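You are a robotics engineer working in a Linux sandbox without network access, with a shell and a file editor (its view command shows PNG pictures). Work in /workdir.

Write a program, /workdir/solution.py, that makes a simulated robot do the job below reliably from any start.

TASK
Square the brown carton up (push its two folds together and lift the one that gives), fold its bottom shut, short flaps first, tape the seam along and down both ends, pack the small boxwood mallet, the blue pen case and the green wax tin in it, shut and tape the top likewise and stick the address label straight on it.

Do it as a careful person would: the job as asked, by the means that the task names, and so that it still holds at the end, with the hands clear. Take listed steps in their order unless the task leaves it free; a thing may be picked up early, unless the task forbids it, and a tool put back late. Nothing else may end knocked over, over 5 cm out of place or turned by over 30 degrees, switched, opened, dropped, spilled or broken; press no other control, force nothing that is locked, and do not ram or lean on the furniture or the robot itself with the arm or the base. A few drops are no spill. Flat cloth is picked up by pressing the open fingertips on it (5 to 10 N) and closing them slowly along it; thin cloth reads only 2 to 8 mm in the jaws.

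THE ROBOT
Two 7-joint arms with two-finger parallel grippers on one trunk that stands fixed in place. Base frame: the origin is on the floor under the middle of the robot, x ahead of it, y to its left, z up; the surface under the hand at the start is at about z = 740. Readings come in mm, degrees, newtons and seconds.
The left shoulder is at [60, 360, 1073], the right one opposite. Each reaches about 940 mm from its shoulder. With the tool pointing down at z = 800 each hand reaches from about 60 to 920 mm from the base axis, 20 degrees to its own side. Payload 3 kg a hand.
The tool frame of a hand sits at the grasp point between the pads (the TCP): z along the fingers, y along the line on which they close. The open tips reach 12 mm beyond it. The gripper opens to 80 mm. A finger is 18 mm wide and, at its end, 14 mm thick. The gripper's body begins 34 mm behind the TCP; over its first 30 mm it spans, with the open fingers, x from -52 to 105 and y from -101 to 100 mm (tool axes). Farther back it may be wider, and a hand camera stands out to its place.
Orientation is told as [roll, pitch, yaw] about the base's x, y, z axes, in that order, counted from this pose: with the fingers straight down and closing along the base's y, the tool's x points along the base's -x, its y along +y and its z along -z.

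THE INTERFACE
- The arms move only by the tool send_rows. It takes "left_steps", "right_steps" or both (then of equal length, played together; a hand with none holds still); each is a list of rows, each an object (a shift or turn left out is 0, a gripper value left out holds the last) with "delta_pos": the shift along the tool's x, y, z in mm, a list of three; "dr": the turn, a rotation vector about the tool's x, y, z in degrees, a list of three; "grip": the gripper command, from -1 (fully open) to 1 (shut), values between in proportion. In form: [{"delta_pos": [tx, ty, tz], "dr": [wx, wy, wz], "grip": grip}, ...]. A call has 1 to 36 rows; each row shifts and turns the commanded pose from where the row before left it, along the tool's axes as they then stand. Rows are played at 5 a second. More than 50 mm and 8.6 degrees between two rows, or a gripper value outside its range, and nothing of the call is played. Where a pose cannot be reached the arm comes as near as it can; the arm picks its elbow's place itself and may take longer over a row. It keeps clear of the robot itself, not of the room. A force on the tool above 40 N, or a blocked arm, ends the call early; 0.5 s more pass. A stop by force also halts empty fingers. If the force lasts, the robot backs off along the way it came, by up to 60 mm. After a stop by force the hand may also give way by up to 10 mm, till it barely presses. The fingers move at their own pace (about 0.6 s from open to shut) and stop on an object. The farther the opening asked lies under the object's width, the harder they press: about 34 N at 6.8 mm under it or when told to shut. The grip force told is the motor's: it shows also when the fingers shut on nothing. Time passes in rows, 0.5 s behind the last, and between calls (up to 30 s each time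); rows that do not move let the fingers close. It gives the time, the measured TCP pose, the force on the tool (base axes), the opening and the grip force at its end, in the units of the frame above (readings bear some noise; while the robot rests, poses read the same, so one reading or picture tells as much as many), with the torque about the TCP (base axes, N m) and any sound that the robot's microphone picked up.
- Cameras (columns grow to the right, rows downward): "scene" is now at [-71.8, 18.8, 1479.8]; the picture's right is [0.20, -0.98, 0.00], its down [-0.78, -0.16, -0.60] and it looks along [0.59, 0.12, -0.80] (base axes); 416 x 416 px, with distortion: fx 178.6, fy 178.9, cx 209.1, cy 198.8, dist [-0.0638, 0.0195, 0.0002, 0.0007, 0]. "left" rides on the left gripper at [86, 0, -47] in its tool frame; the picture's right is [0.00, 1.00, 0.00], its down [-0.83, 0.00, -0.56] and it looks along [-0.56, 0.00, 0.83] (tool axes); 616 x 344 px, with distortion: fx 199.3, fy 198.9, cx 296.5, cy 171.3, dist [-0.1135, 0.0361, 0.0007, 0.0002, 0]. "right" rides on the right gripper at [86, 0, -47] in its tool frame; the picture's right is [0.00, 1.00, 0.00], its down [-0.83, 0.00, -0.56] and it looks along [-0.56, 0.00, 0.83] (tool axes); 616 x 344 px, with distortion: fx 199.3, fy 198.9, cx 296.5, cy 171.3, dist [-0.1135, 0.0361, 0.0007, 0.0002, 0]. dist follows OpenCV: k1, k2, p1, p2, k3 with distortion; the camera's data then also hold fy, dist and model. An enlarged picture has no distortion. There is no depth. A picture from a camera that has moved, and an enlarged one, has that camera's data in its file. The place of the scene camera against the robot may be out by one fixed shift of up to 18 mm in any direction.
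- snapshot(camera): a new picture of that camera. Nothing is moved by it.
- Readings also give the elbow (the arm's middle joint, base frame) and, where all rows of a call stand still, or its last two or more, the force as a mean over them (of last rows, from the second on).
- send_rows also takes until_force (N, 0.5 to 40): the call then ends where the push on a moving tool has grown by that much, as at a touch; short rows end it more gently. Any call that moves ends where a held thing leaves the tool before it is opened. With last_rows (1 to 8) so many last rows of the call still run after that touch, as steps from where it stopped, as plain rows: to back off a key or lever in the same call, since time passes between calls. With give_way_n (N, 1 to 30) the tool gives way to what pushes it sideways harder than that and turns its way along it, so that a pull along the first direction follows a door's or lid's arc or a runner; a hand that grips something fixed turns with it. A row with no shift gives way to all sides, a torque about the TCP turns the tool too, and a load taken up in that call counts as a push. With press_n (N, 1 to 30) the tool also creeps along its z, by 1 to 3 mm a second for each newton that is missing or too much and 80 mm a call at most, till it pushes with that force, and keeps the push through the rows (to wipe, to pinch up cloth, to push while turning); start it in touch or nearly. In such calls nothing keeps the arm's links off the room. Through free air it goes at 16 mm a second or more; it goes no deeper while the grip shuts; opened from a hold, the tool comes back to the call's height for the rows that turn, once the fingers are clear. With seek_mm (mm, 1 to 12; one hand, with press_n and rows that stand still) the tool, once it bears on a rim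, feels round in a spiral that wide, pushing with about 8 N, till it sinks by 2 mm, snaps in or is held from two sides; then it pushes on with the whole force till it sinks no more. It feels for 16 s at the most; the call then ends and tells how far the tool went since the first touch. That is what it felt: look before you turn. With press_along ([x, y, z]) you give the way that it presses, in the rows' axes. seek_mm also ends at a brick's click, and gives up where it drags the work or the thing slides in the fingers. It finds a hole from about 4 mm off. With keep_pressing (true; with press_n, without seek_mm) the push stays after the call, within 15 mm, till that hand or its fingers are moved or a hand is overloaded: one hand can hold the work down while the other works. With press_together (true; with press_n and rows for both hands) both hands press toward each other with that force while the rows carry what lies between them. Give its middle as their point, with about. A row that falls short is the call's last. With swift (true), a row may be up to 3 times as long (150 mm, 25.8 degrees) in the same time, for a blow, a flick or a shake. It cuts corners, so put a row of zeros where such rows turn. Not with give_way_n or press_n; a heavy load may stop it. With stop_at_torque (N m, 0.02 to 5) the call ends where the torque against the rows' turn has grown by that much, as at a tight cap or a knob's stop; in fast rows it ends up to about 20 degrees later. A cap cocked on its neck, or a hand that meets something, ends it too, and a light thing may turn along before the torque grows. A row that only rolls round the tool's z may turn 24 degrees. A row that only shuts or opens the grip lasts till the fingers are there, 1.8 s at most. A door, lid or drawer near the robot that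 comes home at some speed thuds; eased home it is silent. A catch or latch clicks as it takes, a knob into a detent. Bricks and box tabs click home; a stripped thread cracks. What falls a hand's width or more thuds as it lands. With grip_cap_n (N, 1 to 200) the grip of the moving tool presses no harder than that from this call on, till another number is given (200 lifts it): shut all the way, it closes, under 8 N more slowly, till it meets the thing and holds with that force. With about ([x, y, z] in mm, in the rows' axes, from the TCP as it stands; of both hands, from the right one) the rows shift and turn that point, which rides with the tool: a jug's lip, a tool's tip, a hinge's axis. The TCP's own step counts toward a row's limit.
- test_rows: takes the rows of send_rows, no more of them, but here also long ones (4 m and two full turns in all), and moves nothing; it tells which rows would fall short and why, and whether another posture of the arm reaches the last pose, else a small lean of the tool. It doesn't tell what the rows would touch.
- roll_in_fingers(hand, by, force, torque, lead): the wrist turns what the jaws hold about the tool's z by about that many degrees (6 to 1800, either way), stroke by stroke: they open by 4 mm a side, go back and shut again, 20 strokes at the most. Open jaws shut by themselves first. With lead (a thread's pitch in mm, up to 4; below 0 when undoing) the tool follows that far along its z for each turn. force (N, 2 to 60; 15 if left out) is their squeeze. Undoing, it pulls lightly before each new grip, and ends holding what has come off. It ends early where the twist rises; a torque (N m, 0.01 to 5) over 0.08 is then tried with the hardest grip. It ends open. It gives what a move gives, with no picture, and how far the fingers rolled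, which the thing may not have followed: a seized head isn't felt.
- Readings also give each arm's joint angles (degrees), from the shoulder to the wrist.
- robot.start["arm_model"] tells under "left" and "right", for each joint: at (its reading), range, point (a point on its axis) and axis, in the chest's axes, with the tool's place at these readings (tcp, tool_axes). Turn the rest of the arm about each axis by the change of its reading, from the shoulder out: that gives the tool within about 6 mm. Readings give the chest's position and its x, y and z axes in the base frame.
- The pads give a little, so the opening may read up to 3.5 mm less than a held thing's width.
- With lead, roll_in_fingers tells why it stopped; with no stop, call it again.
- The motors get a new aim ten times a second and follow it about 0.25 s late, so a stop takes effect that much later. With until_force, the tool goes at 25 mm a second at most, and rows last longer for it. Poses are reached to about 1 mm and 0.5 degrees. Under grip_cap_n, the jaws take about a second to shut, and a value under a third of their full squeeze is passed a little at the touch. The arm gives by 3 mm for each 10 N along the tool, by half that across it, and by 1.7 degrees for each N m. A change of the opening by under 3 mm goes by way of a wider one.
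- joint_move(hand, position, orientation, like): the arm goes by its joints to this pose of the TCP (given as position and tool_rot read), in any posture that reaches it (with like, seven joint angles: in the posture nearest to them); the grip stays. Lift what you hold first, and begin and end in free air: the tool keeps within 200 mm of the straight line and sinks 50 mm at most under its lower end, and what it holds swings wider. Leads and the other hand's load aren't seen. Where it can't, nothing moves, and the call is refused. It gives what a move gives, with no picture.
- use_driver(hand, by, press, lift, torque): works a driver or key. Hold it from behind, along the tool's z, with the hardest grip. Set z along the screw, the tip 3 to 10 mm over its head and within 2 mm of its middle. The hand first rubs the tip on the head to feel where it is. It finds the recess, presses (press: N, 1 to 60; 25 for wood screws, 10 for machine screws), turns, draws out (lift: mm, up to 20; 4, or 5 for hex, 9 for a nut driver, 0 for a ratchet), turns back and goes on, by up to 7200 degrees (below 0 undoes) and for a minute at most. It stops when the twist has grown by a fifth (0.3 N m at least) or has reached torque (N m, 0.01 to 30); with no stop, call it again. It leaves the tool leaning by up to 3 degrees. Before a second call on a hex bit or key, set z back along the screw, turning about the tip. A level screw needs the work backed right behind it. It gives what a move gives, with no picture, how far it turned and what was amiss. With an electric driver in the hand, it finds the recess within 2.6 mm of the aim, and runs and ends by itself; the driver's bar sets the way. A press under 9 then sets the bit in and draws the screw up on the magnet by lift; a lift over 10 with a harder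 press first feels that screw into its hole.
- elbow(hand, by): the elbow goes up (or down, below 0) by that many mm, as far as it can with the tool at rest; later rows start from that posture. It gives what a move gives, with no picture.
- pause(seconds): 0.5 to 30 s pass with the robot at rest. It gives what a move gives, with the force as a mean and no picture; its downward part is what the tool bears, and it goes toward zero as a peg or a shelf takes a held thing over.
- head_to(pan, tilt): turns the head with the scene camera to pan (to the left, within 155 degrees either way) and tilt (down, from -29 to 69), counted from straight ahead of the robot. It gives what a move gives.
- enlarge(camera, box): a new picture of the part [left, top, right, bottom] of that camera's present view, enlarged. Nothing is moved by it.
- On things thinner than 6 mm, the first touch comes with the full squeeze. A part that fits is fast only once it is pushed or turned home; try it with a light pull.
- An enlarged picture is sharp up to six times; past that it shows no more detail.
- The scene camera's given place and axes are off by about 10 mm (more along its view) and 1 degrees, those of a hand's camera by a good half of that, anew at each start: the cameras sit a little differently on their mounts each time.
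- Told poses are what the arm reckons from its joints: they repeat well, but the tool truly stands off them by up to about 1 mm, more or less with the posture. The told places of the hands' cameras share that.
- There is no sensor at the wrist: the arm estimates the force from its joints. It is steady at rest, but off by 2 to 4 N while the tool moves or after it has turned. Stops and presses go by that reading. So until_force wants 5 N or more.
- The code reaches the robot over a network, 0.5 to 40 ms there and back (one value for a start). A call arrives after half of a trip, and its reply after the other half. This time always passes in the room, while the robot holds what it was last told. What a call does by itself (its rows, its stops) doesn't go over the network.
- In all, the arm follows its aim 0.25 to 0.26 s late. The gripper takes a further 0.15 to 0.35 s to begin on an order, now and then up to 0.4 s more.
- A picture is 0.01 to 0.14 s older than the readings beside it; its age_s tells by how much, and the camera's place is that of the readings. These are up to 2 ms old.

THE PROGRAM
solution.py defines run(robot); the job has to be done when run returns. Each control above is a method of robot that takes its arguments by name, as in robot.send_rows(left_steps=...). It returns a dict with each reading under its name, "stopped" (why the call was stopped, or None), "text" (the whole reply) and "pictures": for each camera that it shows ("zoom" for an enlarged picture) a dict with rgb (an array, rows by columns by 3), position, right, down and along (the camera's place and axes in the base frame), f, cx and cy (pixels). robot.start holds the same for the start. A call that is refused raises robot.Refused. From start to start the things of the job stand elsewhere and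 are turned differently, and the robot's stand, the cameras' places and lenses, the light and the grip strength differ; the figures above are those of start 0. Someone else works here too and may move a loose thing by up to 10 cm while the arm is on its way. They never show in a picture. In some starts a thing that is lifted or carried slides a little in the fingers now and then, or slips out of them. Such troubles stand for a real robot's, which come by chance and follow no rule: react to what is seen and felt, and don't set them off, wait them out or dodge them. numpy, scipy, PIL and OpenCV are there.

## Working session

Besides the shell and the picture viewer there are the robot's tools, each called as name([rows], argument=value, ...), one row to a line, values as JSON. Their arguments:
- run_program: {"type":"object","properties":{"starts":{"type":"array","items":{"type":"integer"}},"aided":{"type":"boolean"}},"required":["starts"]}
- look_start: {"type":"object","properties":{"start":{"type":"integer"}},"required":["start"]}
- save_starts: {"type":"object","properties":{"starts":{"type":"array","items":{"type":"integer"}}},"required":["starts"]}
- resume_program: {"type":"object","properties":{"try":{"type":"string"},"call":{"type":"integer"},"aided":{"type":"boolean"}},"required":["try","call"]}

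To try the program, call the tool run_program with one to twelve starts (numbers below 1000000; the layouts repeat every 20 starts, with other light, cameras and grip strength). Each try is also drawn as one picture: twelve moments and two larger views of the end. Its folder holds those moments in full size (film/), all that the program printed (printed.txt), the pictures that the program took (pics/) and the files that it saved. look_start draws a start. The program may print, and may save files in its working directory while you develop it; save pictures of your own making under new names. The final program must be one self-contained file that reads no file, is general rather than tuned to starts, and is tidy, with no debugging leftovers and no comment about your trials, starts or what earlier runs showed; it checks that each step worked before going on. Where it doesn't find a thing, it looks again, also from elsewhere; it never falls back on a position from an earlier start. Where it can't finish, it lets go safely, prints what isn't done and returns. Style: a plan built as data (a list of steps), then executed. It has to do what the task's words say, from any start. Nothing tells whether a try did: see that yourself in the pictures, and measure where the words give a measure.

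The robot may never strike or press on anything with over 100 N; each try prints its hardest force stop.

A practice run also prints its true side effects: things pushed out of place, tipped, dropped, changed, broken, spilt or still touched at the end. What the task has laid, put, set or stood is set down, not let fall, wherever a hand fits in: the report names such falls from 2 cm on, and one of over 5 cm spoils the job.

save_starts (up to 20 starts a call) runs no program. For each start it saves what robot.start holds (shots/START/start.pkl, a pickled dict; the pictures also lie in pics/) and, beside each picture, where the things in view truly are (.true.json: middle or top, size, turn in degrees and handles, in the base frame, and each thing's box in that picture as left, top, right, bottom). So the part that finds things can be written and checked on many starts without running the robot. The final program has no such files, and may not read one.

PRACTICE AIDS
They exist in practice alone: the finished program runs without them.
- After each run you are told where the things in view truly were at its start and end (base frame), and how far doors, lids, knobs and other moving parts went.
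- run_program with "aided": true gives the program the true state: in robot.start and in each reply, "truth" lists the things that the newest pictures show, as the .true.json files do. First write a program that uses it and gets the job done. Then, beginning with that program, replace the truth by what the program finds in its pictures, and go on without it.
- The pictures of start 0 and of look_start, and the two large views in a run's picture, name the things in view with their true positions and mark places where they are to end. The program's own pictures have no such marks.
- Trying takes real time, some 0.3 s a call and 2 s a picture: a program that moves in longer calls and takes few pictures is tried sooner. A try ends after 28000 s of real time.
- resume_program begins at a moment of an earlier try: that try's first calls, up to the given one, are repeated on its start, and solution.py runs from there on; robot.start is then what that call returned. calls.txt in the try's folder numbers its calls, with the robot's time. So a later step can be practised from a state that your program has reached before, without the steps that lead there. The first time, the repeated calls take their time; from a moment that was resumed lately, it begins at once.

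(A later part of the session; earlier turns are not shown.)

```bash
cd /workdir && cat src/a_core.py src/c1_skills.py
```

```text
"""Squares a flat carton up, tapes its bottom, packs it, tapes its top and labels it.

Lengths are in mm, angles in degrees, forces in N. Heights in a Place count from the table.
"""
from collections import namedtuple
from contextlib import suppress
from functools import cache
from itertools import permutations, product

import cv2
import numpy as np
from scipy import ndimage, optimize, signal
from scipy.spatial.transform import Rotation

# ---------------------------------------------------------------- geometry

X, Y, Z = np.eye(3)
TABLE = 740.0
HANDS = ("left", "right")
SIDE = {"left": 1, "right": -1}
ELBOW_ROOM = 385.0   # a wall runs along the robot's left side
REACH = 340, 780     # from a shoulder to its wrist
TWISTS, ROLLS = (0, 20, -20, 40, -40, 60, -60), (0, -130, 130)   # of the upper arm and of the forearm
FINGERS_DOWN = np.diag([-1.0, 1.0, -1.0])


class Failed(Exception):
    """A step did not work."""


def vec(*values):
    return np.array(values, float)


def unit(v):
    return np.asarray(v, float) / np.linalg.norm(v)


def sin(angle):
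    return np.sin(np.radians(angle))


def cos(angle):
    return np.cos(np.radians(angle))


def heading(v):
    return np.degrees(np.arctan2(v[1], v[0]))


def wrap(angle, period=360):
    return (angle + period / 2) % period - period / 2


def rot(axis, angle):
    return Rotation.from_rotvec(unit(axis) * np.radians(angle)).as_matrix()


def turn_between(a, b):
    """The rotation vector that takes axes a to axes b, in a's own axes."""
    return Rotation.from_matrix(a.T @ b).as_rotvec(degrees=True)


def tool_axes(camera_side, lean=0.0):
    """Fingers down, hand camera toward camera_side, the wrist leaning that way by lean."""
    upright = np.column_stack([camera_side, np.cross(camera_side, Z), -Z])
    return rot(np.cross(Z, camera_side), lean) @ upright


class Pose(namedtuple("Pose", "p R gap", defaults=(None,))):
    """Place and axes of a tool, with the opening of its fingers (None: as it is)."""

    def plus(self, shift):
        return self._replace(p=self.p + shift)

    def with_gap(self, gap):
        return self._replace(gap=gap)

    def toward(self, other, share):
        turn = Rotation.from_rotvec(share * turn_between(self.R, other.R), degrees=True)
        return Pose(self.p + share * (other.p - self.p), self.R @ turn.as_matrix(), other.gap)


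class Place:
    """A level frame on the table. Calling it takes a Pose in it to the base frame."""

    def __init__(self, x, y, yaw=0.0):
        self.x, self.y, self.yaw = float(x), float(y), float(yaw)
        self.p, self.R = vec(x, y, TABLE), rot(Z, yaw)

    def __call__(self, pose):
        return Pose(self.at(pose.p), self.R @ pose.R, pose.gap)

    def at(self, points):
        return self.p + np.asarray(points, float) @ self.R.T

    def moved(self, x=0.0, y=0.0, yaw=0.0):
        return Place(*self.at((x, y, 0))[:2], self.yaw + yaw)

    def inside(self, pose):
        return Pose((pose.p - self.p) @ self.R, self.R.T @ pose.R, pose.gap)

    def toward(self, other, share):
        return Place(*(self.p + share * (other.p - self.p))[:2], self.yaw + share * wrap(other.yaw - self.yaw))


# ---------------------------------------------------------------- the arms

class ArmModel:
    """Kinematics of one arm, used to ask for postures with the elbow up."""

    def __init__(self, model, chest, chest_axes):
        self.at, self.range = np.array(model["at"]), np.array(model["range"])
        self.points = chest + np.array(model["point"]) @ chest_axes
        self.axes = np.array(model["axis"]) @ chest_axes
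        self.tcp = chest + np.array(model["tcp"]) @ chest_axes
        self.tool = (np.array(model["tool_axes"]) @ chest_axes).T

    def forward(self, joints):
        """The tool's pose, the Jacobian (metres and radians) and the elbow at these joint angles."""
        R, t, lines = np.eye(3), np.zeros(3), []
        for point, axis, angle in zip(self.points, self.axes, joints - self.at):
            lines.append((R @ point + t, R @ axis))
            turn = rot(axis, angle)
            R, t = R @ turn, t + R @ (point - turn @ point)
        tcp = R @ self.tcp + t
        jacobian = np.array([np.r_[np.cross(a, tcp - p) / 1000, a] for p, a in lines]).T
        return Pose(tcp, R @ self.tool), jacobian, lines[3][0]

    def nearer(self, joints, goal, keep_twist=False):
        """One step of the joints toward goal, the least that will do, as the arm takes it."""
        now, jacobian, _ = self.forward(joints)
        if keep_twist:
            jacobian[:, 2] = 0
        error = np.r_[(goal.p - now.p) / 1000, np.radians(now.R @ turn_between(now.R, goal.R))]
        return joints + np.degrees(jacobian.T @ np.linalg.solve(jacobian @ jacobian.T + 1e-4 * np.eye(6), error))

    def posture(self, goal, twist=0, roll=0):
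        """Joint angles for goal with that twist of the upper arm (0: elbow up) and about that roll of the forearm."""
        joints = vec(-heading(goal.p - self.points[0]) - twist, 10, twist, 130, roll, 55, -45)
        begin = self.forward(joints)[0]
        for share in np.minimum(np.arange(1, 17) / 12, 1):
            joints = self.nearer(joints, begin.toward(goal, share), keep_twist=True)
        middle = self.range.mean(axis=1)
        return middle + wrap(joints - middle)

    def margins(self, joints, way):
        """How far the arm, led from joints through way, is at each pose from its limits, straight joints and the wall."""
        margins = []
        for pose in way:
            joints = self.nearer(self.nearer(joints, pose), pose)
            reached, _, elbow = self.forward(joints)
            limits = [*(joints - self.range[:, 0]), *(self.range[:, 1] - joints), abs(joints[5]), joints[3] - 35,
                      ELBOW_ROOM - elbow[1]]
            margins.append(min(limits) - np.linalg.norm(reached.p - pose.p))
        return np.array(margins)

    def best_posture(self, way, twists=TWISTS, rolls=(0,)):
        """The least margin and the joint angles of the best posture to begin way in; earlier twists are preferred."""
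        rated = []
        for rank, twist in enumerate(twists):
            for roll in rolls:
                joints = self.posture(way[0], twist, roll)
                margins = self.margins(joints, way)
                if margins.min() > 12:
                    return margins.min(), joints
                rated.append((np.cumprod(margins > 0).sum(), margins.min() - rank, margins.min(), joints))
        return max(rated, key=lambda entry: entry[:2])[2:]

    def wrist(self, pose):
        """The way from the shoulder to the wrist."""
        return pose.p - 207 * pose.R[:, 2] - self.points[1]

    def span(self, pose):
        return np.linalg.norm(self.wrist(pose)[:2])

    def within_reach(self, pose):
        """The pose, shifted from or to the shoulder if the elbow cannot fold or stretch that far."""
        x, y, z = self.wrist(pose)
        least, most = np.sqrt(np.maximum(np.square(REACH) - z ** 2, 0))
        return pose.plus((np.clip(np.hypot(x, y), least, most) - np.hypot(x, y)) * unit((x, y, 0)))


class Arms:
    """Moves the hands through poses of the base frame and keeps the last readings."""

    def __init__(self, robot):
        self.robot, self.now, self.heard, self.holding = robot, robot.start, [], set()
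        self.aim = {hand: self.pose(hand) for hand in HANDS}
        chest = np.array(self.now["chest position"]), np.array(self.now["chest axes"])
        self.model = {hand: ArmModel(robot.start["arm_model"][hand], *chest) for hand in HANDS}

    def pose(self, hand):
        turn = Rotation.from_euler("xyz", self.now[hand + "_tool_rot"], degrees=True)
        return Pose(vec(*self.now[hand + "_position"]), turn.as_matrix() @ FINGERS_DOWN)

    def force(self, hand):
        return vec(*self.now[hand + "_wrist_force"])

    def gap(self, hand):
        return self.now[hand + "_finger_gap"]

    def joints(self, hand):
        return vec(*self.now[hand + "_joint angles"])

    def call(self, name, **arguments):
        reply = getattr(self.robot, name)(**arguments)
        if "left_position" in reply:
            self.now = reply
        for line in reply["text"].splitlines():
            if line.startswith("heard:"):
                self.heard += [sound.strip() for sound in line[6:].split(",")]
        return reply

    def picture(self, camera):
        return self.call("snapshot", camera=camera)["pictures"][camera]

    def wait(self, seconds):
        self.call("pause", seconds=seconds)

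    def try_move(self, left=None, right=None, step=40.0, turn=8.0, dwell=0, **options):
        """Takes each hand through its pose or list of poses. Returns why it stopped early, or None."""
        ways = {hand: [self.aim[hand]] + ([way] if isinstance(way, Pose) else list(way))
                for hand, way in zip(HANDS, (left, right)) if way is not None}
        rows = []
        for i in range(1, len(next(iter(ways.values())))):
            legs = {hand: way[i - 1:i + 1] for hand, way in ways.items()}
            count = 1 + int(max(max(np.linalg.norm(b.p - a.p) / step, np.linalg.norm(turn_between(a.R, b.R)) / turn)
                                for a, b in legs.values()) - 1e-6)
            rows += [{hand: a.toward(b, k / count) for hand, (a, b) in legs.items()} for k in range(1, count + 1)]
        rows += rows[-1:] * dwell
        while rows:
            count = self._rows_with_elbow_in(rows[:36])
            if count < min(3, len(rows)):
                way = [self.aim["left"]] + [row["left"] for row in rows]
                self.swing("left", way[0], self.model["left"].best_posture(way, rolls=ROLLS)[1])
                count = self._rows_with_elbow_in(rows[:36])
            stopped = self._send(rows[:count], options) if count else "the left elbow has no room"
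            if stopped:
                return stopped
            rows = rows[count:]
        return None

    def _rows_with_elbow_in(self, rows):
        """How many rows can be played before the left elbow swings out toward the wall."""
        model, joints = self.model["left"], self.joints("left")
        limit = max(ELBOW_ROOM, model.forward(joints)[2][1] + 1.5)
        for count, row in enumerate(rows if "left" in rows[0] else ()):
            joints = model.nearer(model.nearer(joints, row["left"]), row["left"])
            if model.forward(joints)[2][1] > limit:
                return count
        return len(rows)

    def _send(self, rows, options):
        steps = {hand: [] for hand in rows[0]}
        for row in rows:
            for hand, pose in row.items():
                last, self.aim[hand] = self.aim[hand], pose.with_gap(None)
                steps[hand].append({"delta_pos": (last.R.T @ (pose.p - last.p)).tolist(),
                                    "dr": turn_between(last.R, pose.R).tolist()})
                if pose.gap is not None:
                    steps[hand][-1]["grip"] = float(np.clip(1 - pose.gap / 40, -1, 1))
                if pose.gap:
                    self.holding.discard(hand)
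        stopped = self.call("send_rows", **{hand + "_steps": s for hand, s in steps.items()}, **options)["stopped"]
        self.holding -= {hand for hand in HANDS if f"({hand} hand): the held thing left" in (stopped or "")}
        for hand in HANDS:
            miss = np.linalg.norm(self.pose(hand).p - self.aim[hand].p)
            short = hand in steps and miss > 8 + 0.5 * np.linalg.norm(self.force(hand))
            if stopped or short:
                self.aim[hand] = self.pose(hand)
            if short and not stopped:
                return f"the {hand} hand fell {miss:.0f} mm short"
        return stopped

    def move(self, left=None, right=None, **options):
        stopped = self.try_move(left, right, **options)
        if stopped:
            raise Failed(stopped)

    def go(self, hand, way, **options):
        self.move(**{hand: way}, **options)

    def shift(self, hand, by, **options):
        self.go(hand, self.aim[hand].plus(by), **options)

    def grip(self, hand, gap):
        self.go(hand, self.aim[hand].with_gap(gap))

    def grasp(self, hand, *widths):
        self.grip(hand, 0)
        self.holding.add(hand)
        self.check_hold(hand, *widths)

    def check_hold(self, hand, *widths):
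        if all(abs(self.gap(hand) - width) > 6 for width in widths):
            self.holding.discard(hand)
            raise Failed(f"the {hand} fingers hold {self.gap(hand):.0f} mm instead of {widths[0]:.0f}")

    def swing(self, hand, goal, like=None):
        """Goes to goal by the joints, through free air. Returns whether the arm could."""
        angles = Rotation.from_matrix(goal.R @ FINGERS_DOWN).as_euler("xyz", degrees=True)
        like = self.model[hand].best_posture([goal])[1] if like is None else like
        try:
            stopped = self.call("joint_move", hand=hand, position=goal.p.tolist(), orientation=angles.tolist(),
                                like=like.tolist())["stopped"]
        except self.robot.Refused:
            return False
        self.aim[hand] = self.pose(hand)
        if stopped:
            raise Failed(stopped)
        return True

    def turn_wrist(self, hand, goal):
        """Turns the last joint to where goal needs it; its stop rules out some of the short ways round."""
        model, joints = self.model[hand], self.joints(hand)
        turned = np.r_[joints[:6], np.clip(model.best_posture([goal])[1][6], *(model.range[6] + (10, -10)))]
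        if abs(turned[6] - joints[6]) > 45:
            self.swing(hand, Pose(self.aim[hand].p, model.forward(turned)[0].R), turned)

    def set_elbow(self, hand, way=(), twists=TWISTS):
        """Changes the arm's posture, if another one is clearly better for going on through way."""
        model, way = self.model[hand], [self.aim[hand], *way]
        margin, joints = model.best_posture(way, twists)
        if (abs(self.joints(hand)[2] - joints[2]) > (25 if twists is TWISTS else 8)
                or model.margins(self.joints(hand), way).min() < min(margin, 12) - 4):
            self.swing(hand, way[0], joints)


# ---------------------------------------------------------------- the carton

HALF_LENGTH, HALF_WIDTH = 122.0, 87.0   # from the middle to the walls' middle planes
CARD, FLAP = 3.5, 85.0
RIM_UPSIDE_DOWN, RIM_UPRIGHT = 187.0, 103.0   # height of the upper long flaps' creases
SHORT_DROP = 4.0                              # the short flaps' creases lie this much lower


def on_flap(out, crease, angle, lean, reach, off=0.0, inside=False):
    """Both fingertips on a flap that is folded inward by angle, reach from its crease."""
    side = -1 if inside else 1
    along, normal = Z * cos(angle) - out * sin(angle), side * (Z * sin(angle) + out * cos(angle))
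    R = tool_axes(out, lean)
    contacts = [(reach, R @ vec(-9 * side, 0, 12)), (reach - 18, R @ vec(9 * side, 0, 12)),
                (FLAP, R @ vec(-9 * side, 0, 12 - FLAP + reach))]
    distance, corner = min(contacts, key=lambda contact: normal @ contact[1])
    return Pose(crease + distance * along - corner + (CARD / 2 + off) * normal, R, 60)


def on_long_flap(hand, rim, angle, off=0.0, inside=False):
    out = SIDE[hand] * Y
    lean, reach = (20, 65) if inside else (35, np.interp(angle, [-53, -15, 40], [68, 72, 60]))
    return on_flap(out, HALF_WIDTH * out + rim * Z, angle, lean, reach, off, inside)


def on_short_flap(end, rim, angle, off=0.0):
    """At the far end (1) the hand begins upright, as the arm is nearly stretched there."""
    lean = np.interp(angle, [0, 40], [0, 15]) if end > 0 else 22
    return on_flap(end * X, HALF_LENGTH * end * X + (rim - SHORT_DROP) * Z, angle, lean, 62, off)


def sweep(first, last, step=5.0):
    return np.linspace(first, last, int(np.ceil(abs(last - first) / step)) + 1)


def both(arms, place, way, **options):
    """Moves both hands; way(hand) gives a hand's poses in place."""
    arms.move(*([place(pose) for pose in way(hand)] for hand in HANDS), **options)


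def hover(arms, height, **goals):
    """Takes hands over their goals without going below height, and sets their wrists and elbows right."""
    def raised(hand, pose):
        return arms.model[hand].within_reach(pose.plus(Z * max(0, TABLE + height - pose.p[2])))

    low = {hand: raised(hand, arms.aim[hand]) for hand in goals if arms.aim[hand].p[2] < TABLE + height - 5}
    if low:
        arms.move(**low)
    goals = {hand: raised(hand, goal) for hand, goal in goals.items()}
    for hand, goal in goals.items():
        arms.turn_wrist(hand, goal)
    arms.move(**goals, step=48, turn=8.5)
    for hand in goals:
        arms.set_elbow(hand)


def spread_long_flaps(arms, box, rim):
    def way(hand):
        def at(angle, off=0.0):
            return on_long_flap(hand, rim, angle, off, inside=True)
        return ([at(0, 14)] + [at(a) for a in sweep(0, -98)] + [at(-98)] * 6
                + [at(a, 4) for a in sweep(-95, -45, 10)] + [at(-45, 4).plus(70 * Z)])

    hover(arms, rim + 125, **{hand: box(way(hand)[0]) for hand in HANDS})
    box.confirm()
    both(arms, box, way)


def fold_short_flaps(arms, box, rim):
    far = "left" if box.at(HALF_LENGTH * X)[1] > 0 else "right"

    def at(hand, angle, off=0.0):
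        return on_short_flap(1 if hand == far else -1, rim, angle, off)

    hover(arms, rim + 115, **{hand: box(at(hand, 0, 18)) for hand in HANDS})
    box.confirm()
    both(arms, box, lambda hand: [at(hand, 0, 18)] + [at(hand, a) for a in sweep(0, 110)])
    arms.wait(15)
    both(arms, box, lambda hand: [at(hand, a, 4) for a in sweep(105, 55, 10)] + [at(hand, 20, 4).plus(45 * Z)])


def fold_long_flaps(arms, box, rim):
    def halfway(hand):
        beside = on_long_flap(hand, rim, -53, 15)
        return [box(pose) for pose in [beside.plus(33 * SIDE[hand] * Y), beside]
                + [on_long_flap(hand, rim, a) for a in sweep(-53, 45)]]

    on_shorts = box(Pose(vec(0, 30, rim - 6), tool_axes(Y), 80))
    hover(arms, rim + 110, left=on_shorts, right=halfway("right")[0])
    box.confirm()
    arms.move(on_shorts.plus(50 * Z), halfway("right")[0])
    arms.move(on_shorts, halfway("right")[1], step=8)
    arms.go("right", halfway("right")[2:])
    arms.go("left", box(Pose(vec(0, 45, rim + 90), tool_axes(Y), 60)), step=15)
    hover(arms, rim + 110, left=halfway("left")[0])
    arms.go("left", halfway("left"))
    both(arms, box, lambda hand: [on_long_flap(hand, rim, a) for a in sweep(50, 92)])
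    arms.wait(10)
    both(arms, box, lambda hand: [on_long_flap(hand, rim, a, 4) for a in sweep(85, 40)]
         + [on_long_flap(hand, rim, 40, 4).plus(60 * Z)])


# ---------------------------------------------------------------- the tape gun

# The gun's frame as it lies: x toward its head, y toward the side of its roll.
# A push on the roller pries the jaws open, so they hold right at the roll, which then comes to bear on a finger.
GUN_GRIP = Pose(vec(-27, -17, 34), tool_axes(-X))
TAIL_GRIP = Pose(vec(-133, 17, 24), tool_axes(X))   # of the overturned gun
ROLLER, ROLLER_RADIUS, GUN_HANDLE = vec(141.5, -50.5, 29), 12.0, 22.0
TAPE_LEG = 47.0   # how far the tape runs down each end


def holding_gun(x, z, pitch):
    """The hand that has the roller at (x, z) over the seam, the gun's head pitched down by pitch."""
    head = rot(Y, pitch) @ X
    axes = np.column_stack([head, np.cross(-Y, head), -Y])
    return Pose(vec(x, 0, z) + axes @ (GUN_GRIP.p - ROLLER), axes @ GUN_GRIP.R)


def take_gun(arms, gun, grip=GUN_GRIP):
    behind = gun(grip.plus(-15 * X))
    hover(arms, 300, right=behind.with_gap(52))
    arms.go("right", behind.plus(55 * Z))
    gun.confirm()
    arms.go("right", [behind, behind.with_gap(26)], step=15, dwell=4)
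    arms.go("right", gun(grip.plus(X)), step=4)
    arms.go("right", gun(grip.plus(6 * X)).with_gap(0), step=0.7)
    arms.grasp("right", GUN_HANDLE)


def handle_in_view(eye):
    """Two widths of the held gun's handle and the row where it ends, in pixels; they change if it slides."""
    hue = eye.look().hue[:, 200:400]
    widths = np.clip((hue[..., 1] - hue[..., 0]) / 0.2 - 1.2, 0, 1).sum(axis=1)
    return vec(np.median(widths[10:50]), np.median(widths[160:200]), np.sum(np.clip(widths[200:] / 30, 0, 1)))


def set_gun_down(arms, place, grip=GUN_GRIP):
    arms.go("right", place(grip).plus(25 * Z), step=25)
    arms.try_move(right=place(grip), step=4, until_force=12)
    arms.grip("right", 30)
    behind = place(grip.plus(-12 * X))
    arms.go("right", [behind, behind.plus(30 * Z), behind.plus(200 * Z)])


def drag_gun(arms, roll, goal):
    """Presses the right fingertips on the gun's roll and slides that to goal."""
    touch = roll(Pose(vec(0, -5, 70), tool_axes(-Y, 22), 40))
    hover(arms, 300, right=touch)
    arms.go("right", touch.plus(60 * Z), step=25)
    feel(arms, "right", touch, 12, above=15, below=25)
    arms.try_move(right=arms.aim["right"].plus(goal.p - roll.p), step=8)
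    arms.shift("right", 200 * Z)


def carry_gun(arms, gun, grip, goal, laying):
    take_gun(arms, gun, grip)
    arms.shift("right", 60 * Z, step=12)
    hover(arms, 300, right=goal(laying))
    set_gun_down(arms, goal, laying)


def turn_gun_over(arms, gun, grip, goal, laying):
    """Raises the gun by its tail, in a light grip that lets it swing to plumb, and lays it down on its other side."""
    def way(place, pose):
        arc = [Pose((150 - 0.4 * angle) * X + rot(Y, angle) @ (pose.p - 150 * X), rot(Y, -0.25 * angle) @ pose.R)
               for angle in sweep(0, 75, 3)]
        return [place(pose) for pose in (*arc, arc[-1].plus(45 * Z), Pose(arc[-1].p + 90 * Z, pose.R))]

    hover(arms, 300, right=gun(grip).with_gap(52))
    arms.go("right", [arms.model["right"].within_reach(gun(grip).plus(150 * Z)), gun(grip).plus(45 * Z)])
    gun.confirm()
    try:
        arms.go("right", gun(grip), step=12, grip_cap_n=21)
        arms.grasp("right", GUN_HANDLE)
        arms.go("right", way(gun, grip), step=20)
        hover(arms, 360, right=way(goal, laying)[-1])
        arms.go("right", way(goal, laying)[::-1], step=15)
        arms.grip("right", 40)
    finally:
        arms.try_move(right=arms.aim["right"].plus(40 * Z), grip_cap_n=200)


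def press_flaps(arms, box, rim):
    """The left hand holds both long flaps shut, one fingertip on each."""
    R = tool_axes(-X, 25)

    def at(angle):
        tip = vec(-75, 0, rim + 57 * cos(angle) + CARD / 2 * sin(angle))
        return box(Pose(tip - R @ vec(9, 0, 12), R, min(80, 2 * (HALF_WIDTH - 57 * sin(angle)))))

    hover(arms, rim + 110, left=at(55))
    box.confirm()
    arms.go("left", [at(55).plus(25 * Z)] + [at(a) for a in sweep(55, 96, 4)], dwell=3)


def feel_for_top(arms, at, z):
    """Lowers the roller, at(z), step by step till the wrist gives; returns the z at which it first touches."""
    arms.go("right", at(z), step=5, dwell=3)
    free, axes = arms.force("right")[2], arms.pose("right").R
    while z > -9:
        z -= 1.2
        arms.go("right", at(z), dwell=2)
        push = max(arms.force("right")[2] - free, abs(turn_between(axes, arms.pose("right").R)[2]) / 0.075)
        log('  top %.1f' % z, '%.1f' % (arms.force("right")[2] - free), '%.2f' % turn_between(axes, arms.pose("right").R)[2])  # DEV
        if push > 4.5:
            return z + 0.25 * push
    raise Failed("the roller does not meet the carton")


def catch_tape(arms, at):
    """Pushes and twists the roller, at(depth, twist), into the wall till the tape is heard to catch; returns both."""
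    arms.heard.clear()
    for push in (*product((3, 6, 9), [0]), *product([9], range(2, 22, 3))):
        arms.go("right", at(*push), step=3, turn=1.5, dwell=2)
        if "rip" in arms.heard:
            return push
    arms.go("right", at(-14, 0), step=5, turn=3)
    raise Failed("the tape does not catch on the carton")


def run_tape(arms, box, rim):
    """Rolls the tape up the far wall, along the seam and down the near wall, and tips the blade in to cut it."""
    wall, top, leg = HALF_LENGTH + CARD / 2 + ROLLER_RADIUS, rim + CARD / 2 + ROLLER_RADIUS, rim - TAPE_LEG
    longer = 0.0

    def gun(x, z, pitch, twist=0.0):
        pose = holding_gun(x - longer * cos(pitch), z + longer * sin(pitch), pitch)
        return box(pose._replace(R=rot(Y, twist) @ pose.R))

    depth, twist = catch_tape(arms, lambda depth, twist: gun(wall - depth, leg, 80, twist))
    arms.go("right", [gun(wall - depth - 2, z, 80, twist) for z in (leg, rim - 5)], step=5, dwell=1)
    arms.go("right", [gun(wall - 9, rim + 4, 78), gun(wall - 13, rim + 12, 75), gun(120, top + 4 + 0.4 * twist, 70)], step=4, turn=1.5)
    longer = feel_for_top(arms, lambda z: gun(118, top + z, 70), 5 + 0.4 * twist) / sin(70)
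    arms.go("right", [gun(x, top - 1.6, 70) for x in (118, 66)], step=6, dwell=1)

    R = tool_axes(Y, 35)
    hold = box(Pose(vec(20, 62, rim + CARD / 2) - R @ vec(9, 0, 12), R, 80))
    arms.shift("left", vec(-10, 0, 30), step=10)
    arms.shift("left", vec(-20, 20, 50))
    arms.swing("left", hold.plus(vec(-70, 60, 70)))
    arms.go("left", [hold.plus(vec(-70, 60, 60)), hold.plus(vec(0, 15, 15))])
    arms.go("left", [hold.plus(5 * Z), hold.plus(-7 * Z)], step=5, dwell=1)

    arms.go("right", [gun(x, top - np.interp(x, [-60, 66], [2.6, 1.6]), np.interp(x, [-100, 66], [52, 70]))
                      for x in sweep(60, -120, 9)], dwell=1)
    arms.go("right", [gun(-wall + 3, top - 3, 52), gun(-wall - 10, top - 5, 51), gun(-wall - 10, rim - 3, 48)], step=4, dwell=1)
    arms.go("right", gun(-wall + 7, rim - 5, 41), step=3, dwell=1)
    arms.go("right", gun(-wall + 7, leg, 41), step=5, dwell=2)
    arms.heard.clear()
    for push, pitch in product((7, 11), range(46, 70, 5)):
        blade = max(0, 27 * sin(pitch) - 11 * cos(pitch) - ROLLER_RADIUS)
        arms.go("right", gun(-wall + push - blade, leg, pitch), turn=1.5, dwell=2)
        if "snap" in arms.heard:
            break
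    arms.go("right", gun(-wall - 18 - blade, leg, max(pitch, 56)), step=4)


def tape_seam(arms, box, rim, gun, home, eye):
    """Takes the gun, tapes the seam and lays the gun down at home; eye is the right hand's."""
    press_flaps(arms, box, rim)
    take_gun(arms, gun)
    handle, ready = handle_in_view(eye), HALF_LENGTH + ROLLER_RADIUS + 16
    try:
        arms.shift("right", 20 * Z, step=5)
        arms.go("right", [arms.aim["right"].plus(150 * Z), box(holding_gun(ready + 5, 160, 80).plus(-150 * Y)),
                          *(box(holding_gun(ready, z, 80)) for z in (150, rim - TAPE_LEG))], step=20, turn=5)
        log('  handle', I(handle_in_view(eye) - handle))  # DEV
        if np.any(np.abs(handle_in_view(eye) - handle) > (8, 6, 12)):
            raise Failed("the gun has slid in the fingers")
        run_tape(arms, box, rim)
    finally:
        if "right" in arms.holding:
            aside = holding_gun(max(-40, box.inside(arms.aim["right"]).p[0]), rim + 85, 80).plus(-170 * Y)
            arms.move(arms.aim["left"].plus(60 * Z), arms.aim["right"].plus(125 * Z), step=25)
            arms.go("right", [box(aside), home(GUN_GRIP).plus(190 * Z)], step=25, turn=6)
            set_gun_down(arms, home)


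def squeezing(hand, height, lean, camera_up, off=-5.0):
    """The edges of both fingertips on a long wall."""
    out = SIDE[hand] * Y
    R = tool_axes(-out, -lean) if camera_up else tool_axes(out, lean)
    edge = R @ vec(9 if camera_up else -9, 0, 12)
    return Pose((HALF_WIDTH + CARD / 2 + off) * out + height * Z - edge, R, 80)


def move_box(arms, box, rim, spread, way):
    """Carries the carton through the Places of way: by its long flaps if they are spread, else by its walls."""
    def taking(hand):
        if not spread:
            return [squeezing(hand, rim - 15, 25, False, off) for off in (25, 4, -5)]
        R = rot(X, -50 * SIDE[hand]) @ tool_axes(-X)
        return [Pose(vec(0, SIDE[hand] * HALF_WIDTH, rim) - reach * R[:, 2], R, gap) for reach, gap in ((125, 50), (72, 50), (72, 0))]

    hover(arms, rim + 110, **{hand: box(taking(hand)[0]) for hand in HANDS})
    box.confirm()
    both(arms, box, lambda hand: taking(hand)[:1])
    both(arms, box, taking, step=6, dwell=4)
    arms.move(*([place(taking(hand)[-1].plus(7 * Z)) for place in way] for hand in HANDS), step=8, turn=2)
    both(arms, way[-1], lambda hand: taking(hand)[-1:], step=3, dwell=2)
    both(arms, way[-1], lambda hand: taking(hand)[1:2], step=6, dwell=3)
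    both(arms, way[-1], lambda hand: taking(hand)[:1], step=12)


def turn_over(arms, box, goal):
    """Squeezes the long walls between the fingertips of both hands and rolls the carton over."""
    def rolled(hand, angle):
        level = squeezing(hand, 230, 90, True)
        return level._replace(R=rot(Y, -angle) @ level.R)

    hover(arms, 260, **{hand: box(squeezing(hand, 110, 50, True, 40)) for hand in HANDS})
    box.confirm()
    both(arms, box, lambda hand: [squeezing(hand, 110, 50, True, 15)])
    both(arms, box, lambda hand: [squeezing(hand, 110, 50, True)], step=3, dwell=2)
    try:
        both(arms, box, lambda hand: [squeezing(hand, 130, 50, True)], step=6)
        both(arms, box, lambda hand: [squeezing(hand, 130 + 2.5 * (a - 50), a, True) for a in sweep(50, 90, 4)])
        both(arms, goal, lambda hand: [rolled(hand, 0)], step=10, turn=2)
        both(arms, goal, lambda hand: [rolled(hand, a) for a in sweep(0, 180, 6)])
        both(arms, goal, lambda hand: [squeezing(hand, np.interp(a, [30, 90], [128, 230]), a, False) for a in sweep(90, 30, 4)])
        both(arms, goal, lambda hand: [squeezing(hand, 106, 30, False)], step=3, dwell=2)
    except Failed:
        down = max(0, arms.aim["left"].p[2] - TABLE - 115)
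        arms.try_move(*(arms.aim[hand].plus(-down * Z) for hand in HANDS), step=5, until_force=8)
        raise
    both(arms, goal, lambda hand: [squeezing(hand, 107, 30, False, 25)], step=8)
    both(arms, goal, lambda hand: [squeezing(hand, 230, 30, False, 30)])
```

```bash
cd /workdir && cat src/g_job.py
```

```text
# ---------------------------------------------------------------- the job

def carton_look(rim, long_angle, short_angle):
    """The standing carton with its upper flaps folded inward by those angles."""
    def flap(out, half, across, height, angle):
        return np.array([half * out + height * Z + way * np.cross(Z, out) + reach * (Z * cos(angle) - out * sin(angle))
                         for way in (-across, across) for reach in (0, FLAP)])

    parts = [cuboid((-124, 124), (-89, 89), (0, rim + 1.5))]
    for side in (1, -1):
        parts += [flap(side * Y, 88, 120, rim, long_angle), flap(side * X, 123, 85, rim - SHORT_DROP, short_angle)]
    return Look("taped card", 180, (0, 0, rim), [part + 2.5 * X for part in parts])   # the near edges are rounded off


def tube_look(angle):
    return Look("taped card", 180, tube_corners(angle).mean(axis=0), [tube_corners(angle)])


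# How far the long and the short flaps on top stand folded inward.
OPEN, SPREAD, SHORTS_IN, FOLDED, TAPED = STATES = (0, 0), (-50, 0), (-50, 66), (45, 87), (90, 90)


def share_of(fit):
    return fit[1]


class Table:
    """What is known of the things on the table, and how they are looked for."""

    def __init__(self, arms):
        self.arms, self.wary = arms, True
        park(arms)
        self.eye = Eye(arms)
        self.eyes = {"scene": self.eye, **{hand: HandEye(arms, hand) for hand in HANDS}}
        calibrate(arms, self.eye)
        park(arms)
        self.view = self.eye.overview()
        self.things = {**survey(self.view, LOOKS, {}), "table": table_corner(self.view)}
        self.box = self.state = None

    def sighting(self, place, look, camera="scene"):
        return Sighting(place, look, self.wary and self.eyes[camera])

    def locate(self, name, camera="scene"):
        place, share = self.eye.follow(LOOKS[name], self.things[name]) if name in self.things else (None, 0)
        if share < 0.6:
            place = self.search(name)
        seen(self.arms, name, place, share, self.things.get(name, place))  # DEV
        self.things[name] = place
        return self.sighting(place, LOOKS[name], camera)

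    def search(self, name):
        for view in self.views():
            for place in survey(view, [name], without(self.things, name)).values():
                closer, share = self.eye.follow(LOOKS[name], place)
                return closer if share > 0.6 and np.linalg.norm(closer.p - place.p) < 30 else place
        raise Failed(f"the {name} is nowhere to be seen")

    def views(self):
        park(self.arms)
        yield self.eye.overview()
        for x, y in ((480, 300), (680, 250)):
            hover(self.arms, 350, **{hand: Pose(vec(x, SIDE[hand] * y, TABLE + 350), tool_axes(-X, 10), 80) for hand in HANDS})
            views = [self.eyes[hand].look() for hand in HANDS]
            park(self.arms)
            yield from views

    def moved_things(self):
        """Looks over the table and returns the names of the things that show elsewhere than before."""
        view, moved = self.eye.overview(), []
        for name, old in without(self.things, "table", "leaflet", "flat carton").items():
            place, share = view.fit(LOOKS[name], old)
            if share < 0.6:
                place = survey(view, [name], without(self.things, name)).get(name, old)
            if np.linalg.norm(place.p - old.p) > 12:
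                place, share = self.eye.follow(LOOKS[name], place)
                log('  review', name, place, diff(place, old), '%.2f' % share)  # DEV
                if share > 0.7 and np.linalg.norm(place.p - old.p) > 12:
                    self.things[name] = place
                    moved.append(name)
        return moved

    def find_stray_gun(self):
        """The Place of the gun's roll, which shows as blue amid tape, and the gun on either side if it is made out."""
        for view in self.views():
            hubs = np.prod([cv2.GaussianBlur(view.mask(colour), (0, 0), view.f[0] / 45) for colour in ("blue", "blue", "tape")], axis=0)
            roll = view.point(vec(*np.unravel_index(hubs.argmax(), hubs.shape)[::-1]), 55)
            log('  roll', I(roll), '%.4f' % hubs.max())  # DEV
            if hubs.max() > 0.0005:
                view = self.eye.look(roll, 200)
                fits = [(*view.fit(look, guess), look) for look in (LOOKS["gun"], OVERTURNED_GUN) for place in view.candidates(look)[:2]
                        for guess in (place, place.moved(2 * look.middle[0], 2 * look.middle[1], 180))]
                log('  stray', *[f'{p} {s:.2f} {l is OVERTURNED_GUN}' for p, s, l in fits])  # DEV
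                gun, share, look = max(fits, key=share_of, default=(None, 0, None))
                return (Place(*gun.at(36 * X)[:2]), self.sighting(gun, look, "right")) if share > 0.68 else (Place(*roll[:2]), None)
        raise Failed("the gun is nowhere to be seen")

    def fit_carton(self, looks, guess):
        """Fits each of the looks, a dict, near guess; looks farther round if none fits there."""
        def near(place):
            self.view = self.eye.look(place.at(np.vstack([part for look in looks.values() for part in look.parts])), 50)
            return {key: self.view.find(look, place) for key, look in looks.items()}

        fits = near(guess)
        place, share = max(fits.values(), key=share_of)
        if share < 0.6 or apart(place, guess) > 35:
            view = self.eye.look(guess.at(STANDING + 150 * Z), 220)
            fits = near(max((view.find(look, guess.moved(yaw=yaw)) for look in looks.values() for yaw in range(-40, 41, 20)),
                            key=share_of)[0])
        return fits

    def find_tube(self, guess):
        """The lying carton, the angle of its short walls and the share of its outline that is seen."""
        fits = self.fit_carton({angle: tube_look(angle) for angle in (15, 40, 65, 90)}, guess)
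        (x, y, yaw, angle), share = max((self.view.fit_outline("taped card", lambda v: [Place(*v[:3]).at(tube_corners(v[3]))],
                                                               (place.x, place.y, place.yaw, angle))
                                         for angle, (place, _) in fits.items()), key=share_of)
        log('  tube', Place(x, y, yaw), round(angle), round(share, 2))  # DEV
        return self.sighting(Place(x, y, yaw), tube_look(angle)), angle, share

    def find_box(self, rim, *states):
        """Finds the standing carton; its upper flaps have to be in one of the states."""
        fits = self.fit_carton({state: carton_look(rim, *state) for state in STATES}, self.box)
        self.state = max(states, key=lambda state: share_of(fits[state]))
        box, share = fits[self.state]
        log('  states', *['%.2f' % f[1] for f in fits.values()], self.state, '%.2f' % (share - max(f[1] for f in fits.values())))  # DEV
        seen(self.arms, 'box', box, share, self.box)  # DEV
        if share < max(0.45, self.wary * max(map(share_of, fits.values())) - 0.12):
            raise Failed("the carton does not look as it should")
        self.box = self.sighting(box, carton_look(rim, *self.state))
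        return self.box

    def shows_tape(self, rim):
        """Whether the last view of the carton shows tape all along the seam and down the near end."""
        strips = [lattice((x, x + 50), (-6, 6), (rim + 2,) * 2, 4) for x in (-115, -55, 5, 65)]
        strips.append(lattice((-124, -124), (-6, 6), (rim - 30, rim - 8), 4))
        tints = [[np.median(sample(self.view.hue[..., 0] - self.view.hue[..., 1], self.view.pixels(self.box.at(strip + y * Y))))
                  for y in (0, -55, 55)] for strip in strips]
        log('  tape', np.round([[seam, seam - np.mean(beside)] for seam, *beside in tints], 2).T.tolist())  # DEV
        return all(seam - np.mean(beside) > 0.2 for seam, *beside in tints)

    def shows_inside(self, name):
        """Whether the left hand's camera sees the item in the open carton."""
        areas = []
        for x in (-40, 40):
            hover(self.arms, 260, left=self.box(Pose(vec(x, -20, 260), tool_axes(Y, -20), 80)))
            view = self.eyes["left"].look()
            points = self.box.at(lattice((-110, 110), (-75, 75), (40, 40), 4))
            areas.append(220 * 150 * sample(view.mask(LOOKS[name].colour), view.pixels(points)).mean())
        park(self.arms, ["left"])
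        log('  inside', name, I(areas))  # DEV
        return max(areas) > 400


class Job:
    """The steps of the work. Each begins by looking, so that it can be tried again after trouble."""

    def __init__(self, robot):
        self.arms = Arms(robot)
        self.table = self.spots = self.gun_home = self.last_hold = None

    def look_around(self):
        self.table = Table(self.arms)
        for name in LOOKS:
            self.table.locate(name)
        self.gun_home = self.table.things["gun"]

    def make_room(self):
        self.spots = choose_spots(self.arms, self.table.things)
        log('  spots', *self.spots[:3])  # DEV
        self.make_ready(ITEMS)

    def make_ready(self, names):
        """Shifts the named items till each is out of the carton's way and can be taken."""
        for _ in range(2 * len(names)):
            places = {name: self.table.locate(name, "left") for name in names}
            shift = first_shift(self.arms, names, self.table.things, self.spots)
            if not shift:
                break
            name, skill, self.last_hold, goal = shift
            log('  shift', name, skill.__name__, places[name], goal)  # DEV
            skill(self.arms, name, places[name], self.last_hold, goal)
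            self.table.things[name] = goal
            park(self.arms, ["left"])

    def keep_room(self):
        """Clears away what has come into the carton's way."""
        if "gun" not in self.table.things:
            self.return_gun()
        for name in self.table.moved_things():
            in_the_way = clearance(self.spots.needed, {name: self.table.things[name]}) < 8
            if name in ITEMS and in_the_way:
                self.make_ready([name])
            elif name == "gun" and (in_the_way or apart(self.table.things[name], self.gun_home) > 110):
                self.return_gun()

    def return_gun(self):
        """Brings the gun home from where it has fallen or been put."""
        things = {**without(self.table.things, "gun"), "shut carton": self.spots.work}
        for _ in range(7):
            roll, gun = self.table.find_stray_gun()
            if gun and gun.look is LOOKS["gun"] and apart(gun, self.gun_home) < 40:
                self.table.things["gun"] = gun
                return
            skill, *arguments = plan_return(self.arms, roll, gun, things, self.gun_home)
            log('  return', skill.__name__, *[a for a in arguments if isinstance(a, Place)])  # DEV
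            skill(self.arms, *arguments)
        raise Failed("the gun cannot be brought back")

    def slide_carton(self):
        """Brings the flat carton to where there is room to open it."""
        for _ in range(3):
            flat = self.table.locate("flat carton")
            if apart(flat, self.spots.flat) < 10:
                return flat
            slide_flat(self.arms, flat, best_way(FLAT, flat, self.spots.flat, without(self.table.things, "flat carton")))
            self.table.things["flat carton"] = self.spots.flat
            park(self.arms)
        return self.table.locate("flat carton")

    def square_up(self):
        lying = self.spots.lying
        tube, angle, *_ = (self.slide_carton(), FLAT_ANGLE) if "flat carton" in self.table.things else self.table.find_tube(lying)
        if angle < SQUARE_ENOUGH:
            angle = open_flat(self.arms, tube, angle, lying)
            self.table.things.pop("flat carton", None)
            overbend(self.arms, lying, angle)
            park(self.arms)
            if self.table.find_tube(lying)[1] < SQUARE_ENOUGH:
                raise Failed("the carton does not stay square")

    def stand_carton_up(self):
        table, work = self.table, self.spots.work
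        lying, angle, share = table.find_tube(self.spots.lying)
        if table.box is None or share > share_of(table.fit_carton({OPEN: carton_look(RIM_UPSIDE_DOWN, *OPEN)}, work)[OPEN]):
            table.box = work
            stand_up(self.arms, lying, angle, best_way(STANDING, stood_up(lying), work, table.things))
            park(self.arms)
        table.find_box(RIM_UPSIDE_DOWN, OPEN)
        self.spots = self.spots._replace(needed=self.spots.packing)

    def box_at_work(self, rim, *states):
        """Finds the standing carton, and brings it back if it has been moved."""
        table, work = self.table, self.spots.work
        if apart(table.find_box(rim, *states), work) > 25 and table.wary:
            move_box(self.arms, table.box, rim, table.state in (SPREAD, SHORTS_IN), best_way(STANDING, table.box, work, table.things))
            table.box = work
            park(self.arms)
            table.find_box(rim, *states)
        return table.box

    def spread(self, rim):
        spread_long_flaps(self.arms, self.table.find_box(rim, OPEN, SPREAD), rim)
        park(self.arms)
        self.table.find_box(rim, SPREAD)

    def fold_shorts(self, rim):
        fold_short_flaps(self.arms, self.box_at_work(rim, SPREAD, SHORTS_IN), rim)
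        park(self.arms)
        self.table.find_box(rim, SHORTS_IN)

    def fold_longs(self, rim):
        box = self.box_at_work(rim, SHORTS_IN, FOLDED)
        if self.table.state != FOLDED:
            fold_long_flaps(self.arms, box, rim)
            park(self.arms)
            self.table.find_box(rim, FOLDED)

    def tape(self, rim):
        table, box = self.table, self.box_at_work(rim, FOLDED, TAPED)
        if not table.shows_tape(rim):
            gun = table.locate("gun", "right")
            del table.things["gun"]
            tape_seam(self.arms, box, rim, gun, self.gun_home, table.eyes["right"])
            table.things["gun"] = self.gun_home
            park(self.arms)
            far_look(self.arms, box, rim)  # DEV
            table.find_box(rim, TAPED)
            if not table.shows_tape(rim):
                raise Failed("the tape does not run along the whole seam and down the end")

    def turn_upright(self):
        box = self.box_at_work(RIM_UPSIDE_DOWN, TAPED)
        if self.table.shows_tape(RIM_UPSIDE_DOWN):
            turn_over(self.arms, box, self.spots.work)
            self.table.box = self.spots.work
            park(self.arms)
        self.table.find_box(RIM_UPRIGHT, OPEN)
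        if self.table.shows_tape(RIM_UPSIDE_DOWN):
            raise Failed("the carton is still upside down")

    def bring_to_box(self, state, action):
        """Does action(box) with what the left hand holds; after trouble, draws back and looks again."""
        aside = self.arms.aim["left"].p
        try:
            action(self.table.box)
        except Failed as trouble:
            if "left" not in self.arms.holding:
                raise
            print(f"Looking again, as {trouble}")
            now = self.arms.aim["left"]
            self.arms.go("left", [Pose(vec(x, y, TABLE + 260), now.R) for x, y, _ in (now.p, aside)], step=25)
            action(self.table.find_box(RIM_UPRIGHT, state))
        park(self.arms, ["left"])

    def pack(self, name):
        def hold_with(room):
            return best_hold(self.arms, name, {**table.things, "open carton": box}, room)

        table, box = self.table, self.box_at_work(RIM_UPRIGHT, SPREAD)
        if name not in table.things and table.shows_inside(name):
            print(f"The {name} slipped out of the fingers into the carton.")
            return
        place = table.locate(name, "left")
        if not hold_with(2):
            self.make_ready([name])
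            place = table.locate(name, "left")
        self.last_hold = hold_with(-5)
        if not self.last_hold:
            raise Failed(f"there is no room to take the {name}")
        take(self.arms, name, place, self.last_hold, place)
        del table.things[name]
        self.arms.go("left", way_in(self.arms, self.last_hold.with_gap(0))[::-1], step=25)
        self.bring_to_box(SPREAD, lambda box: lay_in(self.arms, name, box))
        table.shows_inside(name)  # DEV

    def label(self):
        box = self.box_at_work(RIM_UPRIGHT, TAPED)
        if not self.label_place():
            self.last_hold = None
            grasp = take_label(self.arms, self.table.locate("feeder", "left"), box)
            self.bring_to_box(TAPED, lambda box: lay_label(self.arms, box, grasp))
        press_label(self.arms, self.table.box)
        park(self.arms)
        self.table.find_box(RIM_UPRIGHT, TAPED)
        place = self.label_place()
        if not place or abs(wrap(place.yaw - self.table.box.yaw, 180)) > 6:
            raise Failed("the label does not lie straight on the carton")

    def label_place(self):
        """Where the last view of the carton shows the label on it, or None."""
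        wanted = self.table.box.moved(LABEL_END - LABEL_LENGTH / 2, LABEL_SIDE)
        place, share = self.table.view.fit(STUCK_LABEL, wanted)
        log('  label', diff(place, wanted), '%.2f' % share)  # DEV
        return place if share > 0.55 else None

    def let_go(self):
        """After trouble: puts back what the left hand holds, opens both hands and takes them away."""
        arms = self.arms
        with suppress(Failed, arms.robot.Refused):
            if "left" in arms.holding and self.last_hold:
                put_back(arms, self.last_hold)
        with suppress(Failed, arms.robot.Refused):
            arms.try_move(*(arms.aim[hand].with_gap(min(80, arms.gap(hand) + 20)) for hand in HANDS), dwell=3)
            arms.try_move(*(pose.plus(25 * Z - 25 * pose.R[:, 2]) for pose in arms.aim.values()), step=8)
            park(arms)


PLAN = [
    ("find the things", Job.look_around),
    ("make room", Job.make_room),
    ("square the carton up", Job.square_up),
    ("stand the carton on its top", Job.stand_carton_up),
    ("spread the long bottom flaps", Job.spread, RIM_UPSIDE_DOWN),
    ("fold the short bottom flaps", Job.fold_shorts, RIM_UPSIDE_DOWN),
    ("fold the long bottom flaps", Job.fold_longs, RIM_UPSIDE_DOWN),
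    ("tape the bottom", Job.tape, RIM_UPSIDE_DOWN),
    ("turn the carton upright", Job.turn_upright),
    ("spread the long top flaps", Job.spread, RIM_UPRIGHT),
    *((f"pack the {name}", Job.pack, name) for name in ITEMS),
    ("fold the short top flaps", Job.fold_shorts, RIM_UPRIGHT),
    ("fold the long top flaps", Job.fold_longs, RIM_UPRIGHT),
    ("tape the top", Job.tape, RIM_UPRIGHT),
    ("stick the label on", Job.label),
]


def attempt(job, title, step, arguments):
    """Tries a step up to six times; the last time, doubts from the pictures do not stop it."""
    for tries_left in reversed(range(6)):
        try:
            if job.spots:
                job.table.wary = tries_left > 0
            if job.spots and job.table.wary:
                job.keep_room()
            step(job, *arguments)
            return True
        except (Failed, job.arms.robot.Refused) as trouble:
            failed(job, title, trouble)  # DEV
            print(f"Trouble in '{title}': {trouble}")
            job.let_go()
    return False


def run(robot):
    job = Job(robot)
    for number, (title, step, *arguments) in enumerate(PLAN):
        log('==', title)  # DEV
        if not attempt(job, title, step, arguments):
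            print("Not done: " + "; ".join(title for title, *_ in PLAN[number:]))
            return
```

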